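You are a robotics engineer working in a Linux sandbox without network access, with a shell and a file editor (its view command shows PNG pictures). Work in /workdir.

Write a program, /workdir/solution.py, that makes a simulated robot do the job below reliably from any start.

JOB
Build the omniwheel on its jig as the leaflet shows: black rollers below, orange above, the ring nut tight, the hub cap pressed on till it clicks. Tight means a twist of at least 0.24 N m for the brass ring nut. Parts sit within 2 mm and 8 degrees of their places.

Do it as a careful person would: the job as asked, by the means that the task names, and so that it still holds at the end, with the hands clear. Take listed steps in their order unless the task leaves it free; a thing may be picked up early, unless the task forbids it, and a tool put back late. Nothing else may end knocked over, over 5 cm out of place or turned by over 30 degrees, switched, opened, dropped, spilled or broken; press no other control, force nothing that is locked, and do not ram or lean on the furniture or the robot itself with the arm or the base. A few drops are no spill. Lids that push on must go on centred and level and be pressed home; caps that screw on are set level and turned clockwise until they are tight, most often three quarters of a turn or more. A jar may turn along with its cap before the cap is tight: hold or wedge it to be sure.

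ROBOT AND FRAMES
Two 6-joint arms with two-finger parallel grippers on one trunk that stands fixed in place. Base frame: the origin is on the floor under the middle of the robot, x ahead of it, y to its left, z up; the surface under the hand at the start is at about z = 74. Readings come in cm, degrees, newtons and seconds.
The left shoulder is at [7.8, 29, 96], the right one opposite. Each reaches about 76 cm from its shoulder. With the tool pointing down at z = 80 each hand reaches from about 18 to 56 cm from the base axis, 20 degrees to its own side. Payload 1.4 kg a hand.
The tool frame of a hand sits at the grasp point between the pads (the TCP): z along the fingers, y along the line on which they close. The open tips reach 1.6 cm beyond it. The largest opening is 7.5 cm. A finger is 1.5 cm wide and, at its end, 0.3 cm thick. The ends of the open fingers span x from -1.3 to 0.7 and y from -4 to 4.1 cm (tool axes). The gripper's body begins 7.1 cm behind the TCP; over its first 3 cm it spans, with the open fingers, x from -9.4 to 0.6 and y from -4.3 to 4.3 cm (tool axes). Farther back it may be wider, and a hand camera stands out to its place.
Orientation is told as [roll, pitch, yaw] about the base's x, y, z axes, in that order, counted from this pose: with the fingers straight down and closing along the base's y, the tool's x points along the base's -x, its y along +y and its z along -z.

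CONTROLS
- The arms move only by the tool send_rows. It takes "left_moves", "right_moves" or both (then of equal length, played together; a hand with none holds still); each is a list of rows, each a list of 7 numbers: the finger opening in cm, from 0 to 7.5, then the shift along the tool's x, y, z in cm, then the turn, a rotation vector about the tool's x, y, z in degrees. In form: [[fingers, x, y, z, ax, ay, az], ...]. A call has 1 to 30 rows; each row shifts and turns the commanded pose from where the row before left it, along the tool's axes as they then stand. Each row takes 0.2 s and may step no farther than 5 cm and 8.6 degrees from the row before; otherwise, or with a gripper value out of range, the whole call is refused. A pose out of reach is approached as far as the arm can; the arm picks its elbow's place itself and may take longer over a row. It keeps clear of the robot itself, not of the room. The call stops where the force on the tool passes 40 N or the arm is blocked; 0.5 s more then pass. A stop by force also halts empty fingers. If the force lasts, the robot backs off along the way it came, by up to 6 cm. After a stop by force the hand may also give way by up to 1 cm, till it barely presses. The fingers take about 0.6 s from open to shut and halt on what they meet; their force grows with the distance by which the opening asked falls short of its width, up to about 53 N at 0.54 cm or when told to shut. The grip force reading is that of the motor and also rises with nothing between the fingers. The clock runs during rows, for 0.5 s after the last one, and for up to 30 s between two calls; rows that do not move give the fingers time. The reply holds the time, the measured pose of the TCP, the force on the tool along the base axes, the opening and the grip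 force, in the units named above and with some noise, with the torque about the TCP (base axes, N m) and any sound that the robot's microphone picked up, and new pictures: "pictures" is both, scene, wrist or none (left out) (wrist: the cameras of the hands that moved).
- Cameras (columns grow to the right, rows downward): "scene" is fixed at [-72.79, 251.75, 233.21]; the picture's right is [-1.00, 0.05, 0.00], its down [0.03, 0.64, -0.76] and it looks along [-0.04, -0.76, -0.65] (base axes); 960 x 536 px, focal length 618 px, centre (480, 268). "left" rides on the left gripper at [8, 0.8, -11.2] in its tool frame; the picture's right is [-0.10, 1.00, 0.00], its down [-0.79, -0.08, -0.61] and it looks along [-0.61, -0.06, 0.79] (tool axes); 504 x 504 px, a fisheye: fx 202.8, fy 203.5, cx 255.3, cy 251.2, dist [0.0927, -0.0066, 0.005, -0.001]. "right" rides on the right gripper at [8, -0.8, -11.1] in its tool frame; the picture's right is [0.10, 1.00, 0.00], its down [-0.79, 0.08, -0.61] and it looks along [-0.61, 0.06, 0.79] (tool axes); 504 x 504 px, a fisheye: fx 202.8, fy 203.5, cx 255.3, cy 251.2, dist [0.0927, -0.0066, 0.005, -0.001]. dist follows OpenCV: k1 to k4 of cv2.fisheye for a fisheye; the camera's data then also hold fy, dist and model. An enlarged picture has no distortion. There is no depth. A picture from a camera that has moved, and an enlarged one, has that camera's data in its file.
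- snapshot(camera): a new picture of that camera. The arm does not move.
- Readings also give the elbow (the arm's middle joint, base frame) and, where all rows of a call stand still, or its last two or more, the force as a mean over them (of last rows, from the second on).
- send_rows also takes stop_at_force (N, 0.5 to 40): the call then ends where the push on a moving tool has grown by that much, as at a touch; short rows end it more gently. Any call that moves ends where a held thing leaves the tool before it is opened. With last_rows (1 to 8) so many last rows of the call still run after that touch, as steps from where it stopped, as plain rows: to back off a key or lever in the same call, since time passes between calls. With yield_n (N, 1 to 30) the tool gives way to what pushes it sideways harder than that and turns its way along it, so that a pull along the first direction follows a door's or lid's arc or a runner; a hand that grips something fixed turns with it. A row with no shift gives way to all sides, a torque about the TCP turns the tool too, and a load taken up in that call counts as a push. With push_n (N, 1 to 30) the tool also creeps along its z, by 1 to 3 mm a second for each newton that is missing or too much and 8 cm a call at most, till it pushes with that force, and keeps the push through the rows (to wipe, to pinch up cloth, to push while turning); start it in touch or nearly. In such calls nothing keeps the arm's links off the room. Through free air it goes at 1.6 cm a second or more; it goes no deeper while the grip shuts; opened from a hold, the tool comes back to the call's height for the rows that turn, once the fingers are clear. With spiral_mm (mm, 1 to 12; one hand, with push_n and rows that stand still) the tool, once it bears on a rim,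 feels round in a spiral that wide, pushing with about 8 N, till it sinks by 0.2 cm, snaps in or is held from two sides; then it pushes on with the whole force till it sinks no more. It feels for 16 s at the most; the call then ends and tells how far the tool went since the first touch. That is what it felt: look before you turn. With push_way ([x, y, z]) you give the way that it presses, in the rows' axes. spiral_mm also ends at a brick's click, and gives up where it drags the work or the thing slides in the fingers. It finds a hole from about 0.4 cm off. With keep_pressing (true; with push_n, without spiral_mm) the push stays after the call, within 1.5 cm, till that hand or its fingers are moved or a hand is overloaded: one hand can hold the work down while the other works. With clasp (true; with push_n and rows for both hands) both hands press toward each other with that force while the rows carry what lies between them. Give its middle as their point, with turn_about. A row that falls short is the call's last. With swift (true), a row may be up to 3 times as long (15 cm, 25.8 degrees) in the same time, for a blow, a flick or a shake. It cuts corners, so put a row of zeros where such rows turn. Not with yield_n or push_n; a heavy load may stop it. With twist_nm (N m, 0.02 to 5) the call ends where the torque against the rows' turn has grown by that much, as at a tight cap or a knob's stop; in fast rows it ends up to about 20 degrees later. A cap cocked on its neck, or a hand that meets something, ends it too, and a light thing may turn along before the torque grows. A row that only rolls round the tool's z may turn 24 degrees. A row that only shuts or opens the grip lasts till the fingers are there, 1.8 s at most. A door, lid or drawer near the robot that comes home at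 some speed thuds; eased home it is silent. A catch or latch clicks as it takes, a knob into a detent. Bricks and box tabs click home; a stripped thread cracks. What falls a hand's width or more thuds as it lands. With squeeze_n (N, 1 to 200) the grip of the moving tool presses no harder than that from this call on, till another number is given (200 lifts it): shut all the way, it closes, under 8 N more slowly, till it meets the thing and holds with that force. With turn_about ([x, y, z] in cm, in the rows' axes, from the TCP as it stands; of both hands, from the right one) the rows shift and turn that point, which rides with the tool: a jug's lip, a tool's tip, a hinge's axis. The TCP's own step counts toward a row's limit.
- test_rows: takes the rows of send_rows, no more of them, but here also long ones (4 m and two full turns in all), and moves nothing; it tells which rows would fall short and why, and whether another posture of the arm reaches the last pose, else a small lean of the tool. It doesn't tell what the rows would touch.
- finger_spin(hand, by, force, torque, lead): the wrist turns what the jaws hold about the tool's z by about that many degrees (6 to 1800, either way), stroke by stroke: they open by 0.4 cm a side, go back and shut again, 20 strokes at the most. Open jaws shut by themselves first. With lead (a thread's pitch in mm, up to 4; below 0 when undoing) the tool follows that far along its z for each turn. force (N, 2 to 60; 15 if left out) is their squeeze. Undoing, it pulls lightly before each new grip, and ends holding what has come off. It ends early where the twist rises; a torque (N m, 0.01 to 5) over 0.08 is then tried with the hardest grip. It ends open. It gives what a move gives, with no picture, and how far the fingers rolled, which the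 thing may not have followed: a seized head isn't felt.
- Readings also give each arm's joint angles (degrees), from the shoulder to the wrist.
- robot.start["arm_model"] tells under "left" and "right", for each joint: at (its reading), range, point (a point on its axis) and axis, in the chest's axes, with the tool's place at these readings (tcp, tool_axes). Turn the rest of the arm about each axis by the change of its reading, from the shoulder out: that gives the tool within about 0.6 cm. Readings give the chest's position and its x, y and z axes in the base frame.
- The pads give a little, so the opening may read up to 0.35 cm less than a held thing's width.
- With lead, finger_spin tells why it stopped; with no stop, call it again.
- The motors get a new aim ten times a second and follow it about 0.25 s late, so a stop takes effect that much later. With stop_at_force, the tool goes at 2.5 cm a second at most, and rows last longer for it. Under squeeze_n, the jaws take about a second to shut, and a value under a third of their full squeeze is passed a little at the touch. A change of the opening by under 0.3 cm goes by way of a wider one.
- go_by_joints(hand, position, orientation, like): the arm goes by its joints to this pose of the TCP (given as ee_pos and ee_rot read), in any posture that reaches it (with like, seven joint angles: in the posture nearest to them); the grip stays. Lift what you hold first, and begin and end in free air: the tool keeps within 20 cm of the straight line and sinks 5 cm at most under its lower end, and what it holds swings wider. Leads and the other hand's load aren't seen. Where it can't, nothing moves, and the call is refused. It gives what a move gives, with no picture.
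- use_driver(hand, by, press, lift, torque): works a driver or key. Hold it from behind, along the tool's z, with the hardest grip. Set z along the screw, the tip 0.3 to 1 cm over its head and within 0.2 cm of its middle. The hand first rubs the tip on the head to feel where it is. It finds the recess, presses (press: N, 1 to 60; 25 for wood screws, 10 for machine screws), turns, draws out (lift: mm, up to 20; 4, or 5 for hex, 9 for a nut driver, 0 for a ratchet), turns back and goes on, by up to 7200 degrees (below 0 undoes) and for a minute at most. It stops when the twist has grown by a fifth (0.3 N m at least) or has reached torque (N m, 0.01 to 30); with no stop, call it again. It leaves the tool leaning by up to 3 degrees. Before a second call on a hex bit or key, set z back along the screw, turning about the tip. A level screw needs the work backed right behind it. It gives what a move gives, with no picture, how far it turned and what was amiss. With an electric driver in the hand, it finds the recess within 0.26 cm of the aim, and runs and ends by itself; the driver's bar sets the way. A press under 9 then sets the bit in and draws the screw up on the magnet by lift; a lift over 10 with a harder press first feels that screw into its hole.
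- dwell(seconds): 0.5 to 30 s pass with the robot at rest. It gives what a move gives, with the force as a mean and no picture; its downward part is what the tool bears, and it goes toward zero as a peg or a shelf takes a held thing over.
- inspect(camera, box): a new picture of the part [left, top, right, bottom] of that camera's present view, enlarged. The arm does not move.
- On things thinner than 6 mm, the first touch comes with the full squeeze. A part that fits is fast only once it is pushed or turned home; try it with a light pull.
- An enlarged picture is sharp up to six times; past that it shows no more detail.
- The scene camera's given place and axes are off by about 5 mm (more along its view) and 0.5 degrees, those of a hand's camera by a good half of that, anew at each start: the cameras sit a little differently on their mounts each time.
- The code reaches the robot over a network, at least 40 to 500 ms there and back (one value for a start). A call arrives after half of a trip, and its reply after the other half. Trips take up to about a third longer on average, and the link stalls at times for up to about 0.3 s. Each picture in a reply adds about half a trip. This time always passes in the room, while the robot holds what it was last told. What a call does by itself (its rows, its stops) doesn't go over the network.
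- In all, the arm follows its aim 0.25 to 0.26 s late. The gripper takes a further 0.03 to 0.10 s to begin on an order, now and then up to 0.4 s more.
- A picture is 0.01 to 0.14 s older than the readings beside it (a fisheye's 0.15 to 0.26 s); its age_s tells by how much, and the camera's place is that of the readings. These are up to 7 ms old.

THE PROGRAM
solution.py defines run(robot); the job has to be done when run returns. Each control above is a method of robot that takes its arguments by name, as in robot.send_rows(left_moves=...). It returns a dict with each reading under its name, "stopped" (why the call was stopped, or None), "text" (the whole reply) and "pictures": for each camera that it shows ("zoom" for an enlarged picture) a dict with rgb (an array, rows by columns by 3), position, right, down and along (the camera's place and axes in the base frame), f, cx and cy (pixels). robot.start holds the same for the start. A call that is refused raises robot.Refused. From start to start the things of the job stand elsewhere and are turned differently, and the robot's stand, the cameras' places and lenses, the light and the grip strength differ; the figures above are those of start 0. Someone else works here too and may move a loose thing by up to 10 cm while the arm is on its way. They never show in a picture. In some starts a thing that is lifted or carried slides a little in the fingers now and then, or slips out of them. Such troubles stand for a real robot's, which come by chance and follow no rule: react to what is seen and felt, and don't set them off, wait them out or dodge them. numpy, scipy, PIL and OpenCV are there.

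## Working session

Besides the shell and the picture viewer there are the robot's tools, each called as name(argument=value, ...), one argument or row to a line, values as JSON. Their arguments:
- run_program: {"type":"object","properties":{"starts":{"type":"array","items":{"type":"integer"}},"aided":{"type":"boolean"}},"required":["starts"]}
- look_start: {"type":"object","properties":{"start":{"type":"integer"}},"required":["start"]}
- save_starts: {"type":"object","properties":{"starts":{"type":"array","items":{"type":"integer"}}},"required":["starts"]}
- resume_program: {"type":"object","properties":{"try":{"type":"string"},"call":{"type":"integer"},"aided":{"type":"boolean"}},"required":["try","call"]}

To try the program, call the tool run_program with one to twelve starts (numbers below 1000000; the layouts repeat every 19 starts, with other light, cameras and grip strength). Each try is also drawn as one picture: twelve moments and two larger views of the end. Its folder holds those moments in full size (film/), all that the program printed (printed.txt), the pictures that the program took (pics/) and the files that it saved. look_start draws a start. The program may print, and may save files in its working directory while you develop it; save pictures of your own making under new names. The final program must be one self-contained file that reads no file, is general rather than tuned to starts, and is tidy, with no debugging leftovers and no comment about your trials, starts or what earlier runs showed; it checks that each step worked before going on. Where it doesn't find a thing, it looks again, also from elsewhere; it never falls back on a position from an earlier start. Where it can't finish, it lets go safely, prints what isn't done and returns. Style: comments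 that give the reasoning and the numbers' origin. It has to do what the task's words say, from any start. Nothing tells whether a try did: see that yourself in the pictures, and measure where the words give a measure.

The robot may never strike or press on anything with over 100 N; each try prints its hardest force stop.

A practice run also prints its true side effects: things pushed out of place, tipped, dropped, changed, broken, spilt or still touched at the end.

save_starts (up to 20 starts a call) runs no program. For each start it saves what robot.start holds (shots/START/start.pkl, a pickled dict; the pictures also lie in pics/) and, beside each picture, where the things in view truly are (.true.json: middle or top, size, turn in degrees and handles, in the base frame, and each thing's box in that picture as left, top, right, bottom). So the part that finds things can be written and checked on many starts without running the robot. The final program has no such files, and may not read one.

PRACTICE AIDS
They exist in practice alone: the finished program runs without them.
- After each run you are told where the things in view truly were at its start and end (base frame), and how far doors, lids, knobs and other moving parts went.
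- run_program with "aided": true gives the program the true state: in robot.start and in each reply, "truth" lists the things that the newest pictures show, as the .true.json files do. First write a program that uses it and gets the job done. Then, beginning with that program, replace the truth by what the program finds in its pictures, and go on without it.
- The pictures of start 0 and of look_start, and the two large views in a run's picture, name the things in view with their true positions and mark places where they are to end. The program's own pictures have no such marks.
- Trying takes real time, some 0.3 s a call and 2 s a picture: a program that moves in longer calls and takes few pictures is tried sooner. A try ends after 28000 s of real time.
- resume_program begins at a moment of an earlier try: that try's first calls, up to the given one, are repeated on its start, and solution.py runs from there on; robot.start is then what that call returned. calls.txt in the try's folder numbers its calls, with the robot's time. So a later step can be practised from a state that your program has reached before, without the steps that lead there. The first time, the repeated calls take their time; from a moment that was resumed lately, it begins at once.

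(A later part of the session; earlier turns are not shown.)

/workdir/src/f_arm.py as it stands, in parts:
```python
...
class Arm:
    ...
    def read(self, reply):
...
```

```bash
cd /workdir && cat src/g_cell.py; cat dev_head.py dev_run.py
```

```text
# ---------------------------------------------------------------- the work cell: getting about and finding things

def tool_turn(heading, pitch, lean=0.0, spin=0.0):
    """The tool pointing down, then tipped forward by pitch along the heading and sideways by lean."""
    return rz(heading) @ ry(-pitch) @ rx(lean) @ rz(spin) @ DOWN


def heading_to(arm, point):
    return np.degrees(np.arctan2(point[1] - arm.base[1], point[0] - arm.base[0]))


def with_camera_at(arm, eye, turn):
    return shift(*eye) @ turn @ shift(*-arm.mount[:3, 3])


def looking_at(arm, point, distance, pitch, lean=0.0):
    """A tool pose whose camera has the point at this distance, in the part of its view clear of the fingers."""
    turn = tool_turn(heading_to(arm, point), pitch, lean)
    return with_camera_at(arm, point - distance * (turn @ ry(-10))[:3, 2], turn)


def screened(eyes, point, bodies):
    """How much of a small thing at this point the bodies hide from each eye."""
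    rim = point + np.c_[polar(1, range(0, 360, 60)), np.zeros(6)]
    sight = rim + unit(eyes[..., None, None, :] - rim) * np.arange(1.5, 14, 0.5)[:, None, None]
    return (clearance(sight, bodies) < 0.1).any(-2).mean(-1)


def raised(pose, height):
    return shift(z=height) @ pose


def most_like(poses, pose):
    """That one of the poses which is turned most nearly like this one."""
    return poses[np.argmax((poses[:, :3, :3] * pose[:3, :3]).sum((1, 2)))]


def grid_cells(points):
    cells = np.round((points[..., :2] - GRID[0, 0, :2]) / GRID_STEP).astype(int)
    return tuple(np.moveaxis(np.clip(cells, 0, np.array(GRID.shape[:2]) - 1), -1, 0))


def widened(heights, margin):
    size = 2 * round(margin / GRID_STEP) + 1
    return cv2.dilate(heights, cv2.getStructuringElement(cv2.MORPH_ELLIPSE, (size, size)))


# Camera x, y, z, pitch and heading from which the left hand sees its half of the table from all sides; the right one mirrors them.
SURVEY = [(34, 14, 104, 22, -25), (27, 12, 102, 5, -35), (30, 34, 104, 8, 10), (46, 36, 98, 36, 8), (44, 16, 98, 38, -18)]
HEADROOM = 1.2          # more than the moving arm sags below its path
GOOD_SUPPORT = 0.42     # a picture bears out 0.5 to 0.8 of a right fit's edges, and about 0.3 by chance
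# Standard deviations of a pose, along and about x, y, z. The untrained arm's cover the told errors of the readings;
# the trained arm's are what its error model leaves over.
UNTRAINED_ARM = np.array([2, 2, 2, 5, 5, 10])
TRAINED_ARM = np.array([0.15, 0.15, 0.12, 0.4, 0.4, 0.4])
ON_THE_TABLE = np.array([1, 1, 0.12, 0.5, 0.5, 10])
ON_SOMETHING = np.array([1, 1, 0.8, 10, 10, 10])


def coloured(arm, views, kind, pose, others):
    """The share of this kind's colour where the pictures would show it at this pose."""
    pixels = np.concatenate([colour_masks(view, arm.mat)[kind.colour][own_pixels(view, kind.shape, pose, others)] for view in views])
    return pixels.sum() / max(pixels.size, 30)


class Thing:
    def __init__(self, kind, fit):
        self.kind, self.pose, self.covariance = kind, fit.pose, fit.covariance
        self.seat = None        # the number of its seat, once it is fitted
        self.setbacks, self.tried_grips, self.laid_ready, self.doubted = 0, [], False, False

    @property
    def body(self):
        return self.kind.shape, self.pose

    @property
    def middle(self):
        return apply(self.pose, self.kind.shape.middle)

    @property
    def look(self):
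        ups = (self.pose @ self.kind.turns)[:, 2, :3]
        return max(self.kind.looks, key=lambda look: (ups @ look.poses[0, 2, :3]).max())

    @property
    def lean(self):
        """The turn by which it is off level."""
        ups = (self.pose @ self.kind.turns @ inv(self.look.poses[0]))[:, :3, 2]
        return np.degrees(np.cross([0, 0, 1], ups[ups[:, 2].argmax()]))

    @property
    def place(self):
        """The point on which it stands."""
        return self.middle - apply(rz(yaw_of(self.pose @ inv(self.look.poses[0]))) @ self.look.poses[0], self.kind.shape.middle)

    @property
    def table_height(self):
        """Far out, the arm finds the table up to 4 mm higher than it is."""
        return np.clip(self.place[2], TABLE_Z, TABLE_Z + 0.4)


class Cell:
    """The two arms and what is known of the table. One arm works at a time; the other waits at its side."""

    def __init__(self, robot):
        self.arms = [Arm(robot, "left"), Arm(robot, "right")]
        self.working = None
        self.things = []
        self.held, self.in_hand, self.grip = None, None, None
        self.clutter = np.full(GRID.shape[:2], 10.0)    # heights of everything that has no model

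    @property
    def jig(self):
        return self.things[0]

    def every(self, kind):
        return [thing for thing in self.things if thing.kind is kind]

    def wheel(self):
        return [thing for thing in self.things if thing.seat is not None]

    def loose(self):
        return [thing for thing in self.things if thing.kind.grips and thing.seat is None]

    def bodies(self, *left_out):
        return [thing.body for thing in self.things if thing is not self.held and thing not in left_out]

    def nearer_arm(self, point):
        return min(self.arms, key=lambda arm: norm(point - arm.base) - 4 * (arm is self.working))

    # ---- getting about

    def roof(self, *left_out):
        """The height over the table above which the hand is free, with 1.5 cm to spare at the sides."""
        heights = self.clutter.copy()
        for shape, pose in self.bodies(*left_out):
            points = apply(pose, shape.edges[:, :3])
            np.maximum.at(heights, grid_cells(points), points[:, 2] - TABLE_Z)
        return widened(heights, 1.5)

    def lift_needed(self, arm, tools):
        skin = [finger_skin(arm.gap), finger_skin(max(arm.opening, arm.gap)), PALM_SKIN]
        if self.held:
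            skin.append(apply(self.in_hand, self.held.kind.shape.edges[::5, :3]))
        points = placed(np.asarray(tools), np.vstack(skin))
        return np.maximum((self.roof()[grid_cells(points)] + TABLE_Z + HEADROOM - points[..., 2]).max(-1), 0)

    def _route(self, arm, goal, descent, detour):
        """Straight up till the hand is free, across by the joints, and straight down."""
        start = arm.pose
        rise, fall = np.maximum(self.lift_needed(arm, [start, goal]), [0, descent]) + detour
        first, last = arm.joints_for(raised(start, rise)), arm.joints_for(raised(goal, fall))
        way = [arm.true_frames(joints)[-1] for joints in np.linspace(first, last, int(np.abs(last - first).max() / 2) + 2)]
        lifts = np.pad(self.lift_needed(arm, way), 1)
        lifts = np.minimum(np.maximum.accumulate(lifts)[2:], np.maximum.accumulate(lifts[::-1])[:1:-1])
        legs = [[arm.joints_for(raised(tool, lift)) for tool, lift in zip(way, lifts)] + [last]]
        if rise > 0:
            legs.insert(0, arm.line(start, raised(start, rise)))
        if fall > 0:
            legs.append(arm.line(raised(goal, fall), goal))
        return legs

    def check_held(self, arm):
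        """The pads give by 0.35 cm at most, so a gap well under that means that the part is gone."""
        if self.held and arm.gap < self.grip.width - 0.6:
            raise Slipped()

    def move(self, arm, goal, descent=0.0):
        """Where something unseen stops the arm, it tries again higher up."""
        for detour in (0, 4, 8):
            reply = arm.follow(*self._route(arm, goal, descent, detour), stride=2.2 if self.held else 4)
            self.check_held(arm)
            if not reply["stopped"]:
                if arm.adrift:
                    arm.anchor()
                return
        raise Unfinished("the %s arm's way is blocked" % arm.name)

    def park(self, arm):
        """Beside its own shoulder, the hand is clear of the work and of the other arm."""
        self.move(arm, shift(22, 42 * arm.side, 98) @ tool_turn(35 * arm.side, 10))

    def travel(self, arm, goal, descent=0.0):
        """Makes this arm the working one and takes it to the goal, the last cm of descent straight down."""
        if arm is not self.working:
            self.park(self.arms[arm is self.arms[0]])
            self.working = arm
            arm.anchor()
        self.move(arm, goal, descent)

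    # ---- looking

    def viewpoint(self, arm, point, distance, lean=None, screens=()):
        """A pose within reach and clear of everything, from which the point is seen near, from well above and past the screens."""
        choices = np.array(list(product(distance + np.arange(0, 25, 3), range(-30, 66, 5), (0, -25, 25) if lean is None else [lean])))
        tools = np.array([looking_at(arm, point, *choice) for choice in choices])
        cramped = np.maximum(5 - arm.room(arm.joints_for(tools)).min(1), 0) + self.lift_needed(arm, tools)
        cramped += np.maximum(2.5 - arm.beam_gap(tools), 0)
        costs = np.abs(choices - [0, 15, 0]) @ [1, 0.3, 0.2] + 20 * cramped + 40 * screened((tools @ arm.mount)[:, :3, 3], point, screens)
        tool = tools[np.argmin(costs)]
        return raised(tool, self.lift_needed(arm, tool))

    def look(self, arm, point, radius, within, lean=None, screens=()):
        """An enlarged picture of this ball. The hand moves only if it has to, or if a lean is asked for."""
        if lean is not None or not arm.sees(point, radius, within) or screened(arm.camera.pose[:3, 3], point, screens) > 0.2:
            self.travel(arm, self.viewpoint(arm, point, min(0.8 * within, 28), lean, screens))
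        return arm.zoom((point, radius))

    def fit_look(self, view, shape, look, place, others):
        fit = best_fit(view, shape, shift(*place) @ look.poses, ON_SOMETHING, 2.2, others)
        # One picture tells little of the distance; it is exact once the thing is known to lie on the table.
        level = rz(yaw_of(fit.pose @ inv(look.poses[0]))) @ look.poses[0]
        middle = apply(level, shape.middle)
        there = view.on_plane(view.pixels(apply(fit.pose, shape.middle)), TABLE_Z + middle[2])
        level = shift(*(there - middle)) @ level
        if clearance(apply(level, shape.edges[:, :3]), others).min() > -0.1:
            on_table = fit_pose(view, shape, level, ON_THE_TABLE, others)
            if on_table.support > 0.8 * fit.support:
                return on_table
        return fit

    def measure(self, view, kind, place, others):
        """The best fit of a thing of this kind, however it lies, within about 2 cm of the place."""
        fits = {look: self.fit_look(view, kind.shape, look, place, others) for look in kind.looks}
        return fits[max(fits, key=lambda look: fits[look].support - look.rarity)]

    def refine(self, arm, view, thing):
        """Brings the thing's pose up to date from a new picture. False if it is no longer there."""
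        kind, others = thing.kind, self.bodies(thing)
        fit = fit_pose(view, kind.shape, thing.pose, thing.covariance + np.diag(TRAINED_ARM ** 2), others, 0.3)
        if fit.support < GOOD_SUPPORT + 0.1:
            fresh = self.measure(view, kind, thing.place, others)
            if fresh.support > fit.support + 0.03:
                fit = fresh
        # The few edges of a small part may fit by chance, so its colour has to show too.
        there = fit.support > GOOD_SUPPORT - 0.04 and (kind.shape.radius > 3 or coloured(arm, [view], kind, fit.pose, others) > 0.35)
        if there:
            thing.pose, thing.covariance = fit.pose, fit.covariance
        return there

    # ---- the jig as the arms' common landmark

    def find_jig(self, arm, glance):
        """The first sight of the jig. Its pose, set level on the table, defines the frame in which both arms work."""
        look = FIXED_JIG.looks[0]
        for place in likely_places([glance], FIXED_JIG.colour, look)[:3]:
            view = arm.zoom((place + [0, 0, 1], 10))
            eye = view.pose[:3, 3]
            poses = np.concatenate([shift(*(eye + (place - eye) * stretch)) @ look.poses for stretch in (1, 0.93, 1.07)])
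            fit = best_of(fit_pose(view, JIG, start, UNTRAINED_ARM, reach=0.45) for start in slide_search(view, JIG, poses, 3))
            if fit.support > GOOD_SUPPORT:
                if not self.things:
                    level = shift(*fit.pose[:2, 3], TABLE_Z) @ rz(wrapped(yaw_of(fit.pose), 180))
                    self.things.append(Thing(FIXED_JIG, Fit(level, np.zeros((6, 6)))))
                known = self.jig.pose
                arm.learn(fit.pose @ rz(180 * (fit.pose[:3, 0] @ known[:3, 0] < 0)), known)
                return

    def sight_jig(self, arm):
        """Each sight of the jig from another posture tells more of the arm's errors."""
        jig = self.jig
        if arm.sees(jig.middle, 5, 55, clear=0.6):
            view = arm.zoom((jig.middle, 9))
            fit = best_fit(view, JIG, jig.pose[None], 0.3 * UNTRAINED_ARM, 1.5, self.bodies(jig))
            if fit.support > GOOD_SUPPORT:
                arm.learn(fit.pose, jig.pose)

    # ---- finding the parts

    def glance_round(self, arm):
        """Wide pictures of this arm's half of the table. Their poses are corrected at the end by all that the arm has learnt."""
        taken = []
        for x, y, z, pitch, heading in SURVEY:
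            self.travel(arm, with_camera_at(arm, (x, arm.side * y, z), tool_turn(arm.side * heading, pitch)))
            glance = arm.glance()
            taken.append((glance, arm.joints, arm.play))
            if arm.sightings:
                self.sight_jig(arm)
            else:
                self.find_jig(arm, glance)
        if not arm.sightings:
            raise Unfinished("the %s hand's camera can't find the jig" % arm.name)
        if len(arm.sightings) <= len(SURVEY):
            for lean in (-25, 25):
                self.travel(arm, self.viewpoint(arm, self.jig.middle, 22, lean))
                self.sight_jig(arm)
        for glance, joints, play in taken:
            glance.view.move(arm.true_frames(joints, play)[-1] @ arm.mount @ inv(glance.view.pose))
        return [glance for glance, _, _ in taken]

    def leads(self, glances, kind, spare):
        """The likeliest looks and places of the missing things of this kind: on the table, or on the wheel."""
        faces = [apply(part.pose, part.kind.shape.edges[:, :3])[:, 2].max() for part in self.wheel() if part.kind.shape in (GREY, WHITE)]
        leads = []
        for look in [look for look in kind.looks if look.spots]:
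            # A fallen part's patch of colour is less telling, so there all that is known is left out.
            known = self.bodies() if look.rarity else [thing.body for thing in self.every(kind)]
            places = list(likely_places(glances, kind.colour, look, look.floors, known=known)[:kind.count - len(self.every(kind)) + spare])
            if faces:
                floors = max(faces) - TABLE_Z + np.arange(0, 4.5 if kind.count == 1 else 0.5, 0.85)
                over_wheel = norm(GRID - self.jig.pose[:3, 3]) < DISC_RADIUS
                places += list(likely_places(glances, kind.colour, look, floors, over_wheel, known)[:1])
< truncated lines 305-319 >
...within, lean in ((42, None), (22, 15)):
            view = self.look(arm, place + apply(look.poses[0], kind.shape.middle), kind.shape.radius + 2, within, lean, others)
            fit = self.measure(view, kind, place, others)
            colour = coloured(arm, [view], kind, fit.pose, others)
            if colour < 0.25 or any(norm(fit.pose[:3, 3] - thing.pose[:3, 3]) < 1.4 for thing in self.every(kind)):
                return
            if fit.support < GOOD_SUPPORT - 0.12 or (fit.support > GOOD_SUPPORT + 0.06 and colour > 0.5):
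                break
        if fit.support > GOOD_SUPPORT and colour > 0.42 and not self.mistaken(view, kind, place, others):
            self.things.append(Thing(kind, fit))

    def identify(self, glances, kinds, spare=4):
        """Takes a closer look at the likeliest places for the things that are still missing."""
        leads = {kind: self.leads(glances, kind, spare) for kind in kinds if len(self.every(kind)) < kind.count}
        while any(leads.values()):
            batch = []
            for kind in leads:
                known = self.every(kind)
                fresh = [(look, place) for look, place in leads[kind] if all(norm((place - thing.middle)[:2]) > 1.4 for thing in known)]
                missing = kind.count - len(known)
                batch += [(kind, *lead) for lead in fresh[:missing]]
                leads[kind] = fresh[missing:] if missing else []
            side = self.working.side
            for lead in sorted(batch, key=lambda lead: lead[2][1] * side < 0):
                self.follow_up(*lead)

    def carve_clutter(self, glances):
        """A place is free where any picture shows the mat, or a known thing, through it."""
        free = np.zeros((len(LEVELS), *GRID.shape[:2]), bool)
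        for glance in glances:
            known = (glance.masks["green"] | outlines_of(glance.view, self.bodies())) & glance.sight
            free |= [from_above(glance.view, [known], level)[0] > 0.9 for level in LEVELS]
        free[:, GRID_X < 24] = True     # the mat ends there, in front of the robot
        # Each picture's error shaves a little off, about 1 cm in all.
        self.clutter = widened(np.r_[0, LEVELS[1:], 15][np.cumprod(~free, axis=0).sum(0)], 1.0)

    def survey(self):
        """Looks over the whole table with both hands' cameras for the things not yet found."""
        glances = []
        for arm in sorted(self.arms, key=lambda arm: arm is not self.working):
            # The dark fingers show well against the mat; if something else lies behind them, the hand moves on.
            for x in (21, 27, 33) if arm.mount is arm.told_mount else ():
                arm.opening = WIDEST
                self.travel(arm, shift(x, 22 * arm.side, 88) @ tool_turn(0, -22))
                if arm.find_mount():
                    break
            glances += self.glance_round(arm)
        self.identify(glances, SEARCH_ORDER)
        self.carve_clutter(glances)
        # A dark part on the jig is easily missed, and the wheel would bury it.
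        if any(len(self.every(kind)) < kind.count for kind in LEAFLET):
            self.search_near(SEARCH_ORDER, self.jig.middle)

    def search_near(self, kinds, point):
        """Looks round this point for the missing things of these kinds."""
        arm, glances = self.nearer_arm(point), []
        for lean in (-20, 20):
            self.travel(arm, self.viewpoint(arm, point, 27, lean, self.bodies()))
            glances.append(arm.glance())
        self.identify(glances, kinds, spare=2)


# ================================================================ development only
import pickle, time, traceback, sys, os
np.set_printoptions(precision=2, suppress=True, linewidth=200)
LOG = []; BUDGET = 1400
NOTES = open('notes.txt', 'w') if os.getcwd() != '/workdir' else sys.stdout
SPY = None
class Spy:
    def __init__(s, robot):
        global SPY
        s.r = robot; s.start = robot.start; s.Refused = robot.Refused; s.n = 0; s.clock = 0; s.wait = 0; SPY = s; s.t0 = time.time(); s.pic = 0
    def __getattr__(s, name):
        def call(**kw):
            if s.n >= BUDGET: raise RuntimeError('call budget used up')
            t = time.time(); r = getattr(s.r, name)(**kw); s.wait += time.time() - t; s.n += 1; s.clock = r.get('clock', s.clock)
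            LOG.append(('call', s.n, name, kw, {k: v for k, v in r.items() if k != 'pictures'}))
            if r.get('stopped'): note('   STOPPED', r['stopped'])
            if 'out of reach' in r['text']: note('!short')
            for k in r:
                if 'sound' in k or 'hear' in k: note('   SOUND', k, r[k])
            return r
        return call
def note(*a):
    print('[%d %.0f]' % (SPY.n, SPY.clock) if SPY else '', *[round(float(x), 2) if isinstance(x, (float, np.floating)) else x for x in a], file=NOTES, flush=True)
def dump():
    pickle.dump(LOG, open('log.pkl', 'wb'))
def _named(): return {k: v for k, v in globals().items() if isinstance(v, (Kind, Shape))}
def save_obj(obj, name):
    ids = {id(v): k for k, v in _named().items()}
    class P(pickle.Pickler):
        def persistent_id(s, o):
            if isinstance(o, Spy): return 'SPY'
            if isinstance(o, type) and globals().get(o.__name__) is o: return o.__name__
            return ids.get(id(o))
    with open(name, 'wb') as f: P(f).dump(obj)
def load_obj(name):
    class U(pickle.Unpickler):
        def persistent_load(s, k): return globals()[k]
    return U(open(name, 'rb')).load()
def _view_state(v):
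    d = {k: x for k, x in v.__dict__.items() if k not in ('smooth', 'slope_x', 'slope_y')}; d['rgb'] = cv2.imencode('.png', v.rgb)[1]; return d
def _view_restore(v, d):
    View.__init__(v, dict(rgb=cv2.imdecode(d['rgb'], 1), f=d['focal'][0], fy=d['focal'][1], cx=d['centre'][0] + .5, cy=d['centre'][1] + .5, dist=d['fisheye']), d['pose'], d['hand'])
View.__getstate__ = _view_state; View.__setstate__ = _view_restore
def _arm_state(a):
    d = dict(a.__dict__); d['lens'] = {k: v for k, v in a.lens.items() if k != 'rgb'}; return d
def _arm_restore(a, d): a.__dict__.update(d); a.lens['rgb'] = np.zeros((504, 504, 3), np.uint8)
Arm.__getstate__ = _arm_state; Arm.__setstate__ = _arm_restore
def drawn(view, items, others=(), text=''):
    im = view.rgb.copy()
    for k, (sh, T) in enumerate(items):
        e = visible_edges(view, sh, T, [b for j, b in enumerate(items) if j != k] + list(others), most=900)
        for u in view.pixels(apply(T, e[:, :3])): cv2.circle(im, (int(u[0] * 16), int(u[1] * 16)), 10, [(255, 255, 0), (255, 0, 255), (0, 255, 255), (255, 0, 0)][k % 4], -1, cv2.LINE_AA, 4)
    im = np.ascontiguousarray(im[::-1, ::-1]); cv2.putText(im, text, (5, 30), 0, 0.55, (255, 255, 255), 1, cv2.LINE_AA); return im
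def shot(tag, view, items, others=(), text=''):
    cv2.imwrite('o%03d_%s.jpg' % (view.n, tag.replace(' ', '_')), drawn(view, items, others, text)[..., ::-1])
FITS = []
_fit_pose = fit_pose
def fit_pose(*a, **k):
    f = _fit_pose(*a, **k); FITS.append(f); del FITS[:-20]; return f
def wrap(cls, name):
    def deco(fn):
        old = getattr(cls, name); setattr(cls, name, lambda *a, **k: fn(old, *a, **k))
    return deco
@wrap(Arm, 'learn')
def _(old, arm, seen, true, *a):
    before = arm.pose; old(arm, seen, true, *a)
    note('  learn', arm.name, len(arm.sightings), 'miss', difference(true, seen), 'left', difference(true, arm.pose @ inv(before) @ seen), 'd4', arm.errors[9])
@wrap(Arm, 'find_mount')
def _(old, arm):
    r = old(arm); note('mount', arm.name, r, max(f.support for f in FITS[-3:]), difference(arm.told_mount, arm.mount)); return r
@wrap(Cell, 'measure')
def _(old, c, view, kind, place, others):
    b = old(c, view, kind, place, others)
    note(' measure', kind.name, c.working.name, place, b.pose[:3, 3], 'tilt', tilt_of(b.pose), 'sup', b.support, 'col', coloured(c.working, [view], kind, b.pose, others))
    if SPY:
        shot('measure', view, [(kind.shape, b.pose)], others, '%s %.2f' % (kind.name, b.support))
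        save_obj((c.working.mat, view, kind, 0, place, others, b), 'm%03d.pkl' % SPY.n)
    return b
@wrap(Cell, 'refine')
def _(old, c, arm, view, thing):
    was = thing.pose; cov = thing.covariance; del FITS[:]; r = old(c, arm, view, thing); s = max(f.support for f in FITS)
    note(' refine', thing.kind.name, arm.name, r, 'sup', s, 'moved', difference(was, thing.pose), 'at', thing.pose[:3, 3])
    if SPY:
        shot('refine', view, [thing.body], c.bodies(thing), '%s %.2f %s' % (thing.kind.name, s, r))
        save_obj((arm.mat, view, thing.kind, was, cov, c.bodies(thing), thing.pose), 'r%03d.pkl' % SPY.n)
    return r
@wrap(Cell, 'carve_clutter')
def _(old, c, glances):
    old(c, glances)
    if SPY: save_obj([g.view for g in glances], 'glances%03d.pkl' % SPY.n)
def lean_of(T): return 'p%.0f/r%.0f' % (np.degrees(np.arcsin(-T[2, 0])), np.degrees(np.arcsin(T[2, 1])))
_make_plan = make_plan
def make_plan(c, thing, target, *a, **k):
    t = time.time(); r = _make_plan(c, thing, target, *a, **k); p, q = r or (None, None)
    if SPY:
        note('PLAN', thing.kind.name, thing.pose[:3, 3], *(['NONE'] if not p else [p.arm.name, 'w', p.grip.width, 'open', p.opening, 'drop', q.drop, lean_of(p.tool), lean_of(q.tool), 'seat', q.seat, target.seats[q.seat][:3, 3] - c.things[0].pose[:3, 3]]), '%.1fs' % (time.time() - t))
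        save_obj((c, thing, target), 'plan%03d.pkl' % SPY.n)
    return r
@wrap(Arm, 'glide')
def _(old, arm, goal, *a, **k):
    d = difference(arm.pose, goal); q0 = arm.joints; r = old(arm, goal, *a, **k); e = difference(goal, arm.pose)
    LOG.append(('glide', SPY.n if SPY else 0, arm.side, q0, arm.joints_for(goal), arm.joints, arm.burden, d, e, k))
    note('    glide', d[:3], 'err', e[:3], 'rot', norm(e[3:]), 'F', arm.force, 'Tz', arm.torque[2]); return r
@wrap(Assembler, 'height_in_seat')
def _(old, c, arm, seat):
    r = old(c, arm, seat); note('  HEIGHT', r); return r
@wrap(Assembler, 'line_up')
def _(old, c, arm, seat, **k):
    r = old(c, arm, seat, **k)
    if r is None: note('!lineup none')
    else:
        S = c.seats_of(c.held.kind)[seat]; d = difference(r[0] @ c.in_hand, arm.pose @ c.in_hand)
        note('  LINE at', d[:3] @ S[:3, :3], d[3:] @ S[:3, :3], 'drop', r[1])
    return r
@wrap(Assembler, 'lower')
def _(old, c, arm, goal, drop):
    n = SPY.n; r = old(c, arm, goal, drop); note('  lowered', r, arm.pose[2, 3] - goal[2, 3], 'wiggles', SPY.n - n - sum(l[0] == 'glide' and l[1] > n for l in LOG)); return r
@wrap(Assembler, 'sits')
def _(old, c, arm, views, part):
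    r = old(c, arm, views, part); b = best_of(FITS[-3:])
    note('  sits' if r else '!doubt', part.kind.name, part.seat, FITS[-4].support, b.support, difference(np.eye(4), inv(part.pose) @ b.pose))
    if not r and SPY: save_obj((c, arm, views, part), 'sits%03d.pkl' % SPY.n)
    return r
@wrap(Assembler, 'work_on')
def _(old, c, kind):
    save_obj(c, 'state%03d.pkl' % SPY.n)
    try: old(c, kind)
    except Slipped: note('!SLIPPED', c.working.pose[:3, 3], c.working.gap); raise
    finally: dump()
    save_obj(c, 'state%03d.pkl' % SPY.n)
@wrap(Arm, 'set_fingers')
def _(old, arm, opening, **k):
    r = old(arm, opening, **k); note('   fingers', opening, '->', arm.gap, r[arm.name + '_gripper_force']); return r
@wrap(Assembler, 'pick_up')
def _(old, c, thing, pick):
    r = old(c, thing, pick)
    if not r: note('!nopick')
    return r
@wrap(Assembler, 'survey')
def _(old, c):
    old(c); note('!survey lacks', *[k.name for k in SEARCH_ORDER if len(c.every(k)) < k.count])
@wrap(Assembler, 'sight_held')
def _(old, c, view, tool):
    was = c.in_hand; del FITS[:]; r = old(c, view, tool); note('  held', r, 'sup', max(f.support for f in FITS), 'off', difference(was, c.in_hand), 'gap', c.working.gap)
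    if SPY: shot('work', view, [t.body for t in [c.jig] + c.wheel()] + [(c.held.kind.shape, tool @ c.in_hand)])
    return r
@wrap(Assembler, 'sight_work')
def _(old, c, view, doubtful=None):
    if SPY: save_obj((c, view, doubtful), 'h%03d_%d.pkl' % (SPY.n, view.n) if view.n != SPY.n else 'h%03d.pkl' % SPY.n)
    del FITS[:]; r = old(c, view, doubtful); P = raised(c.jig.pose, 4)
    note('  work', r is not None, 'sup', np.array([f.support for f in FITS]), 'off', r is not None and difference(P, r @ P))
    if SPY: shot('work', view, [t.body for t in [c.jig] + c.wheel()])
    return r
@wrap(View, '__init__')
def _(old, v, *a):
    old(v, *a); v.n = SPY.n if SPY else 0
@wrap(Assembler, 'insert')
def _(old, c, arm, place):
    if SPY: save_obj((c, arm, place), 'inst%03d.pkl' % SPY.n)
    r = old(c, arm, place)
    if not r: note('!NOT INSERTED')
    return r
@wrap(Assembler, 'finish_off')
def _(old, c, thing, seat):
    if SPY: save_obj((c, thing, seat), 'fin%03d.pkl' % SPY.n)
    old(c, thing, seat); note('INSTALLED' if thing.seat is not None else 'NOT SEATED', thing.kind.name)
@wrap(Assembler, 'sight_nut')
def _(old, c, arm, nut):
    r = old(c, arm, nut); note('NUT', r[1], best_of(FITS[-2:]).support, tilt_of(nut.pose)); return r
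@wrap(Arm, 'follow')
def _(old, arm, *legs, **k):
    r = old(arm, *legs, **k)
    if k.get('press'): note('    push', k['press'], 'F', arm.force, 'T', arm.torque, 'yaw', yaw_of(arm.pose @ rz(90)), 'lag', difference(arm.aim, arm.told_pose), 'z', arm.pose[2, 3], 'gap', arm.gap)
    return r
_widest_stroke = widest_stroke
def widest_stroke(c, nut):
    r = _widest_stroke(c, nut); note('!stroke', r[0].name, 180 - tilt_of(r[1].tool), r[2] - r[3]); return r
_reach_over = reach_over
def reach_over(c, thing):
    r = _reach_over(c, thing); note('REACH', thing.kind.name, thing.middle, 'axis', wrapped(yaw_of(thing.pose) - heading_to(c.nearer_arm(thing.middle), thing.middle), 180), r and (r[0].name, 180 - tilt_of(r[1]), r[2])); return r
@wrap(Assembler, 'right_wheel')
def _(old, c, arm):
    note('!right_wheel'); n = SPY.n; save_obj(c, 'rw%03d.pkl' % n); old(c, arm); note('  righted' if SPY.n > n + 3 else '  upright', [(round(f.support, 2), round(tilt_of(f.pose), 1)) for f in FITS[-4:]])
def resumed(robot, path):
    o = load_obj('/workdir/runs/' + path); c = o[0] if isinstance(o, tuple) else o
    c.__class__ = Assembler; robot.n = int(''.join(filter(str.isdigit, path.split('/')[-1])))
    return o
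@wrap(Arm, 'read')
def _(old, arm, reply):
    arm.force = np.array(reply[arm.name + "_wrist_force"]); return old(arm, reply)
_run = run
def do_job(assembler, robot):
    global Assembler
    A = Assembler; 
    for stage in (assembler.build, assembler.clear_off):
        try: stage()
        except (Unfinished, robot.Refused) as trouble: print("Stopped:", trouble)
    print("missing", [k.name for k in assembler.missing()])
def run(robot):
    global NOTES
    NOTES = open('notes.txt', 'w')
    robot = Spy(robot)
    try: main(robot)
    except Exception: print(traceback.format_exc()[-250:]); traceback.print_exc(file=NOTES)
    note('END real %.0f wait %.0f' % (time.time() - robot.t0, robot.wait))
    dump()
```

```bash
cd /workdir && awk -F'[][ ]' '$2>=615 && $2<=675' runs/042_start151/notes.txt | cut -c1-230
```

```text
[615 1208]    fingers 0 -> 3.25 13.7
[616 1214]     push 1.5 F [-4.5 -4.7 -0.6] T [ 0.1  -0.02  0.08] yaw 58.32 lag [ 0.07  0.35  0.62  0.97 -0.45  0.54] z 85.6 gap 3.2
[618 1216]    fingers 4.66 -> 4.69 0.1
[620 1221]   work True sup [0.49 0.52 0.6  0.61 0.58] off [ 0.09 -0.07  0.08 -0.11 -0.4  -3.48]
[620 1221] NUT 0.33 0.63 0.17
[621 1224]     glide [ 0.02 -0.04 -0.26] err [0.04 0.03 0.02] rot 0.13 F [3.8 3.2 0.2] Tz 0.03
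[622 1226]    fingers 0 -> 3.22 13.0
[623 1231]     push 1.5 F [-7.8 -6.4  0. ] T [ 0.1  -0.06  0.09] yaw 58.22 lag [ 0.08  0.27  0.54  0.96 -0.45  0.44] z 85.46 gap 3.18
[625 1233]    fingers 4.66 -> 4.68 0.1
[627 1238]   work True sup [0.55 0.54 0.57 0.58 0.58] off [ 0.05 -0.06  0.07 -0.01 -0.4  -3.44]
[627 1238] NUT 0.28 0.64 0.28
[628 1241]     glide [ 0.01  0.   -0.21] err [0.01 0.05 0.05] rot 0.27 F [-2.  -1.2  0. ] Tz 0.02
[629 1243]    fingers 0 -> 3.24 13.1
[630 1249]     push 1.5 F [-0.7 -1.3  0.2] T [ 0.08 -0.05  0.07] yaw 58.32 lag [ 0.13  0.25  0.69  1.11 -0.51  0.55] z 85.55 gap 3.19
[632 1251]    fingers 4.66 -> 4.7 0.0
[634 1255]   work True sup [0.6  0.6  0.57 0.55 0.54] off [ 0.04 -0.08  0.08 -0.06 -0.27 -3.49]
[634 1255] NUT 0.21 0.58 0.18
[635 1259]     glide [-0.02 -0.06 -0.25] err [-0.06  0.05  0.01] rot 0.28 F [-2.2 -0.1 -0.8] Tz -0.01
[636 1261]    fingers 0 -> 3.19 11.1
[637 1267]     push 1.5 F [7.6 5.6 2.7] T [0.05 0.04 0.06] yaw 58.33 lag [ 0.06  0.45  0.8   1.01 -0.33  0.56] z 85.6 gap 3.19
[639 1269]    fingers 4.66 -> 4.7 0.1
[641 1274]   work True sup [0.46 0.49 0.62 0.6  0.6 ] off [ 0.06 -0.06  0.06  0.01 -0.54 -3.26]
[641 1274] NUT 0.15 0.64 0.39
[642 1277]     glide [-0.03 -0.01 -0.25] err [-0.02  0.06  0.12] rot 0.24 F [-0.9 -1.2 -0.2] Tz 0.04
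[643 1280]    fingers 0 -> 3.22 12.9
[645 1291]     push 1.5 F [-7.  -5.3 -0.4] T [ 0.09 -0.11  0.12] yaw 58.22 lag [ 0.23  0.13  0.46  0.99 -0.37  0.45] z 85.18 gap 3.21
[647 1293]    fingers 4.66 -> 4.7 0.1
[649 1297]   work True sup [0.56 0.58 0.58 0.59 0.58] off [ 0.07 -0.07  0.11 -0.02 -0.37 -3.02]
[649 1297] NUT 0.1 0.59 0.13
[650 1301]     glide [-0.06 -0.03 -0.21] err [-0.09 -0.05 -0.04] rot 0.33 F [-8.2 -3.9 -0.9] Tz -0.06
[651 1303]    fingers 0 -> 3.38 9.3
[652 1305]    STOPPED stopped in row 5 (right hand): the torque grew by the amount asked; the commanded pose is now the measured one
[652 1305]     push 1.5 F [-8.1 -5.6 -1.5] T [ 0.06 -0.06  0.1 ] yaw -166.52 lag [0. 0. 0. 0. 0. 0.] z 85.04 gap 3.23
[654 1308]    fingers 4.66 -> 4.6 0.1
[656 1309]   work True sup [0.5  0.5  0.53 0.52 0.51] off [ 0.04 -0.1   0.12  0.04 -0.29 -6.84]
[656 1309] NUT 0.08 0.56 0.08
[657 1312]     glide [-0.2   0.05 -0.1 ] err [ 0.08 -0.13 -0.3 ] rot 0.83 F [4.8 3.6 0.8] Tz -0.03
[658 1313]     glide [-0.08  0.13  0.3 ] err [ 0.05 -0.14 -0.3 ] rot 0.75 F [-6.9 -4.5 -1.4] Tz -0.02
[659 1314]     glide [-0.05  0.14  0.3 ] err [ 0.1  -0.1  -0.06] rot 0.47 F [3.8 3.  1.1] Tz -0.04
[660 1316]     glide [-0.1   0.1   0.06] err [ 0.01 -0.17 -0.22] rot 0.62 F [-2.9 -1.4 -1.1] Tz -0.02
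[661 1317]     glide [-0.01  0.17  0.22] err [ 0.11 -0.09  0.02] rot 0.52 F [-7.4 -4.1 -0.3] Tz 0.04
[662 1318]     glide [-0.11  0.09 -0.02] err [ 0.08 -0.12  0.03] rot 0.33 F [3.7 2.2 0.4] Tz -0.03
[663 1320]     glide [-0.08  0.12 -0.03] err [ 0.16 -0.05  0.07] rot 0.43 F [-2.3 -2.  -0.3] Tz -0.04
[664 1322]    fingers 0 -> 3.31 34.6
[665 1323]     push 3 F [-8.7 -4.9  1.3] T [ 0.04 -0.16  0.25] yaw -155.93 lag [ 0.51  0.19  0.78  0.92 -1.25  1.19] z 84.91 gap 3.31
[666 1324]     push 3 F [4.2 3.3 3.5] T [ 0.   -0.05  0.34] yaw -157.51 lag [ 0.56  0.27  0.89  1.06 -1.45  1.66] z 85.01 gap 3.31
[667 1325]     push 3 F [3.1 1.4 3.1] T [ 0.06 -0.08  0.41] yaw -159.09 lag [ 0.57  0.3   0.88  0.91 -1.32  2.13] z 84.99 gap 3.28
[668 1326]     push 3 F [-5.6 -2.6  0.9] T [ 0.06 -0.1   0.54] yaw -159.89 lag [ 0.54  0.28  0.82  0.92 -1.41  2.37] z 84.93 gap 3.28
[670 1328]    fingers 4.66 -> 4.69 0.2
[675 1336]   work True sup [0.55 0.53 0.52 0.53 0.52] off [-0.16 -0.04  0.03  0.2   0.17 -5.9 ]
[675 1336]   work True sup [0.54 0.53 0.63 0.63 0.63] off [-0.04 -0.01  0.18  0.15 -0.2  -5.99]
[675 1336]   sits ring nut 0 0.61 0.63 [0.01 0.   0.05 0.3  0.15 0.03]
[675 1336] INSTALLED ring nut
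```

```bash
cd /workdir && cat > t9.py <<'E'
import pickle,glob,numpy as np,re,sys
np.set_printoptions(precision=2,suppress=True,linewidth=220)
for d in sorted(sum([glob.glob('runs/%s_start*'%r) for r in sys.argv[1:]],[])):
    try: L=pickle.load(open(d+'/log.pkl','rb'))
    except Exception as e: continue
    N=open(d+'/notes.txt').read()
    m=re.findall(r'\[(\d+) \d+\] !stroke (\w+) ([\d.]+) ([\d.]+)',N)
    if not m: continue
    n0,name=int(m[-1][0]),m[-1][1]
    n1=int(re.findall(r'\[(\d+) \d+\] INSTALLED ring nut',N)[-1])
    C=[l for l in L if l[0]=='call' and l[2]=='send_rows' and n0<=l[1]<=n1]
    out=[];stops=0
    for a,b in zip(C,C[1:]):
        if b[4]['stopped']: out.append('S')
        if 'squeeze_n' in b[3]:
            out.append('%.2f%s'%(b[4][name+'_ee_pos'][2]-a[4][name+'_ee_pos'][2],'H' if b[3]['squeeze_n']>30 else ''))
    print(d[5:],name,m[-1][2:], ' '.join(out[-14:]))
E
python t9.py 039 040 042
```

```text
039_start110 left ('12.0', '208.0') -0.15 -0.13 -0.18 0.02 -0.09 -0.35 0.06 -0.18 0.01 -0.03 0.21 S -0.02H
039_start111 right ('24.0', '152.0') 0.16 0.00 -0.11 0.05 0.01 -0.07 -0.09 -0.17 0.05 -0.04 0.10 0.22 S -0.20H
039_start112 right ('18.0', '160.0') -0.29 0.07 0.12 -0.09 -0.08 -0.17 -0.26 -0.22 0.05 0.32 -0.11 0.20 S 0.04H
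039_start113 right ('18.0', '152.0') -0.05 -0.25 -0.26 0.01 -0.03 -0.17 -0.21 -0.33 -0.03 -0.40 -0.03 -0.03 S 0.05H
039_start114 left ('6.0', '224.0') -0.07 -0.14 0.00 0.02 -0.12 0.00 0.20 0.01 0.00 0.03 S 0.01H
039_start115 right ('12.0', '216.0') 0.11 0.07 -0.07 0.01 0.15 0.10 -0.03 -0.03 -0.05 0.11 0.06 S -0.02H
039_start116 left ('6.0', '224.0') 0.00 0.03 -0.09 0.09 -0.22 0.00 0.24 -0.04 0.07 -0.01 0.13 S 0.02H
039_start117 left ('0.0', '232.0') 0.02 -0.01 -0.02 -0.01 0.04 -0.01 0.00 0.10 0.10 0.00 0.04 S 0.00H
039_start118 left ('24.0', '160.0') 0.04 -0.16 -0.13 -0.27 -0.21 -0.05 0.04 -0.11 0.17 0.27 0.11 -0.18 S 0.02H
039_start127 left ('0.0', '232.0') 0.00 0.00 -0.12 0.17 0.04 0.05 0.05 0.04 -0.17 0.02 0.15 S 0.06H
040_start119 left ('0.0', '232.0') -0.01 -0.01 0.22 0.12 0.08 0.14 0.04 0.09 0.06 0.08 0.01 S -0.02H
040_start120 right ('6.0', '224.0') 0.23 0.24 0.03 0.08 0.09 -0.10 0.01 0.06 0.01 0.19 0.01 S 0.04H
040_start121 left ('12.0', '224.0') -0.23 0.31 0.05 -0.14 -0.04 0.03 -0.26 -0.14 -0.06 -0.19 -0.04 S 0.04H
040_start122 left ('6.0', '224.0') 0.04 0.04 0.22 -0.04 -0.05 -0.29 0.03 0.07 -0.10 0.09 -0.08 S -0.18H
040_start123 left ('6.0', '224.0') -0.01 0.07 0.13 0.00 0.04 0.17 0.00 -0.02 -0.05 -0.01 0.00 S -0.12H
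040_start124 left ('6.0', '224.0') 0.18 0.11 -0.01 0.14 0.00 0.00 -0.05 0.02 -0.02 0.01 -0.05 S 0.04H
040_start125 left ('6.0', '224.0') -0.03 -0.04 0.05 -0.07 -0.08 0.07 -0.19 0.15 -0.16 0.03 S -0.16H
040_start126 left ('30.0', '144.0') -0.08 0.01 -0.14 0.10 0.42 -0.13 -0.19 -0.31 0.20 -0.30 -0.15 0.10 S 0.03H
040_start128 left ('0.0', '232.0') 0.02 -0.04 -0.02 0.02 -0.03 0.07 0.10 0.00 0.05 0.00 S 0.00H
040_start135 left ('6.0', '224.0') -0.22 0.01 -0.18 0.23 0.01 0.11 0.02 -0.01 -0.04 -0.25 S -0.16H
040_start136 left ('0.0', '232.0') 0.05 0.09 0.02 0.04 0.06 0.07 0.06 0.00 0.22 0.22 S -0.02H
042_start147 left ('0.0', '232.0') 0.12 0.05 -0.05 0.01 0.01 0.02 0.09 0.05 0.10 0.15 0.02 S 0.01H
042_start148 left ('12.0', '208.0') 0.00 0.14 0.02 0.00 0.03 -0.09 -0.18 0.05 0.02 0.17 0.08 0.01 -0.19 -0.29H
042_start149 right ('24.0', '152.0') -0.23 -0.11 0.13 -0.11 -0.03 -0.05 -0.29 0.16 0.04 0.08 -0.02 -0.03 S -0.13H
042_start150 right ('18.0', '160.0') -0.02 0.11 0.16 -0.22 -0.26 -0.03 0.10 0.07 -0.09 -0.01 0.20 -0.13 S 0.23H
042_start151 right ('18.0', '152.0') 0.26 -0.07 -0.23 -0.02 0.25 0.15 0.16 0.08 0.13 0.23 -0.11 -0.33 S -0.37H
042_start152 left ('6.0', '224.0') 0.01 -0.14 0.11 0.08 -0.06 0.00 0.24 -0.05 0.14 -0.01 S -0.01H
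042_start153 right ('12.0', '216.0') 0.12 -0.18 -0.05 -0.08 0.02 -0.17 -0.16 0.19 -0.04 -0.16 -0.18 S 0.02H
042_start154 left ('6.0', '224.0') -0.24 -0.04 0.07 -0.28 0.03 0.02 0.01 0.17 -0.25 -0.02 0.01 S -0.07H
042_start155 left ('0.0', '232.0') 0.22 0.01 0.00 -0.01 0.09 0.02 -0.05 0.02 0.03 -0.03 S 0.03H
042_start156 left ('18.0', '160.0') 0.20 -0.18 -0.04 -0.25 -0.07 -0.04 0.29 0.01 -0.06 0.13 -0.04 0.04 S -0.22H
042_start157 left ('0.0', '232.0') -0.01 0.08 0.15 -0.02 0.02 0.00 0.09 -0.01 0.16 0.09 0.12 S -0.01H
042_start165 left ('0.0', '232.0') 0.02 0.17 0.16 0.11 -0.03 0.01 0.04 -0.07 0.00 -0.02 0.19 S -0.02H
```

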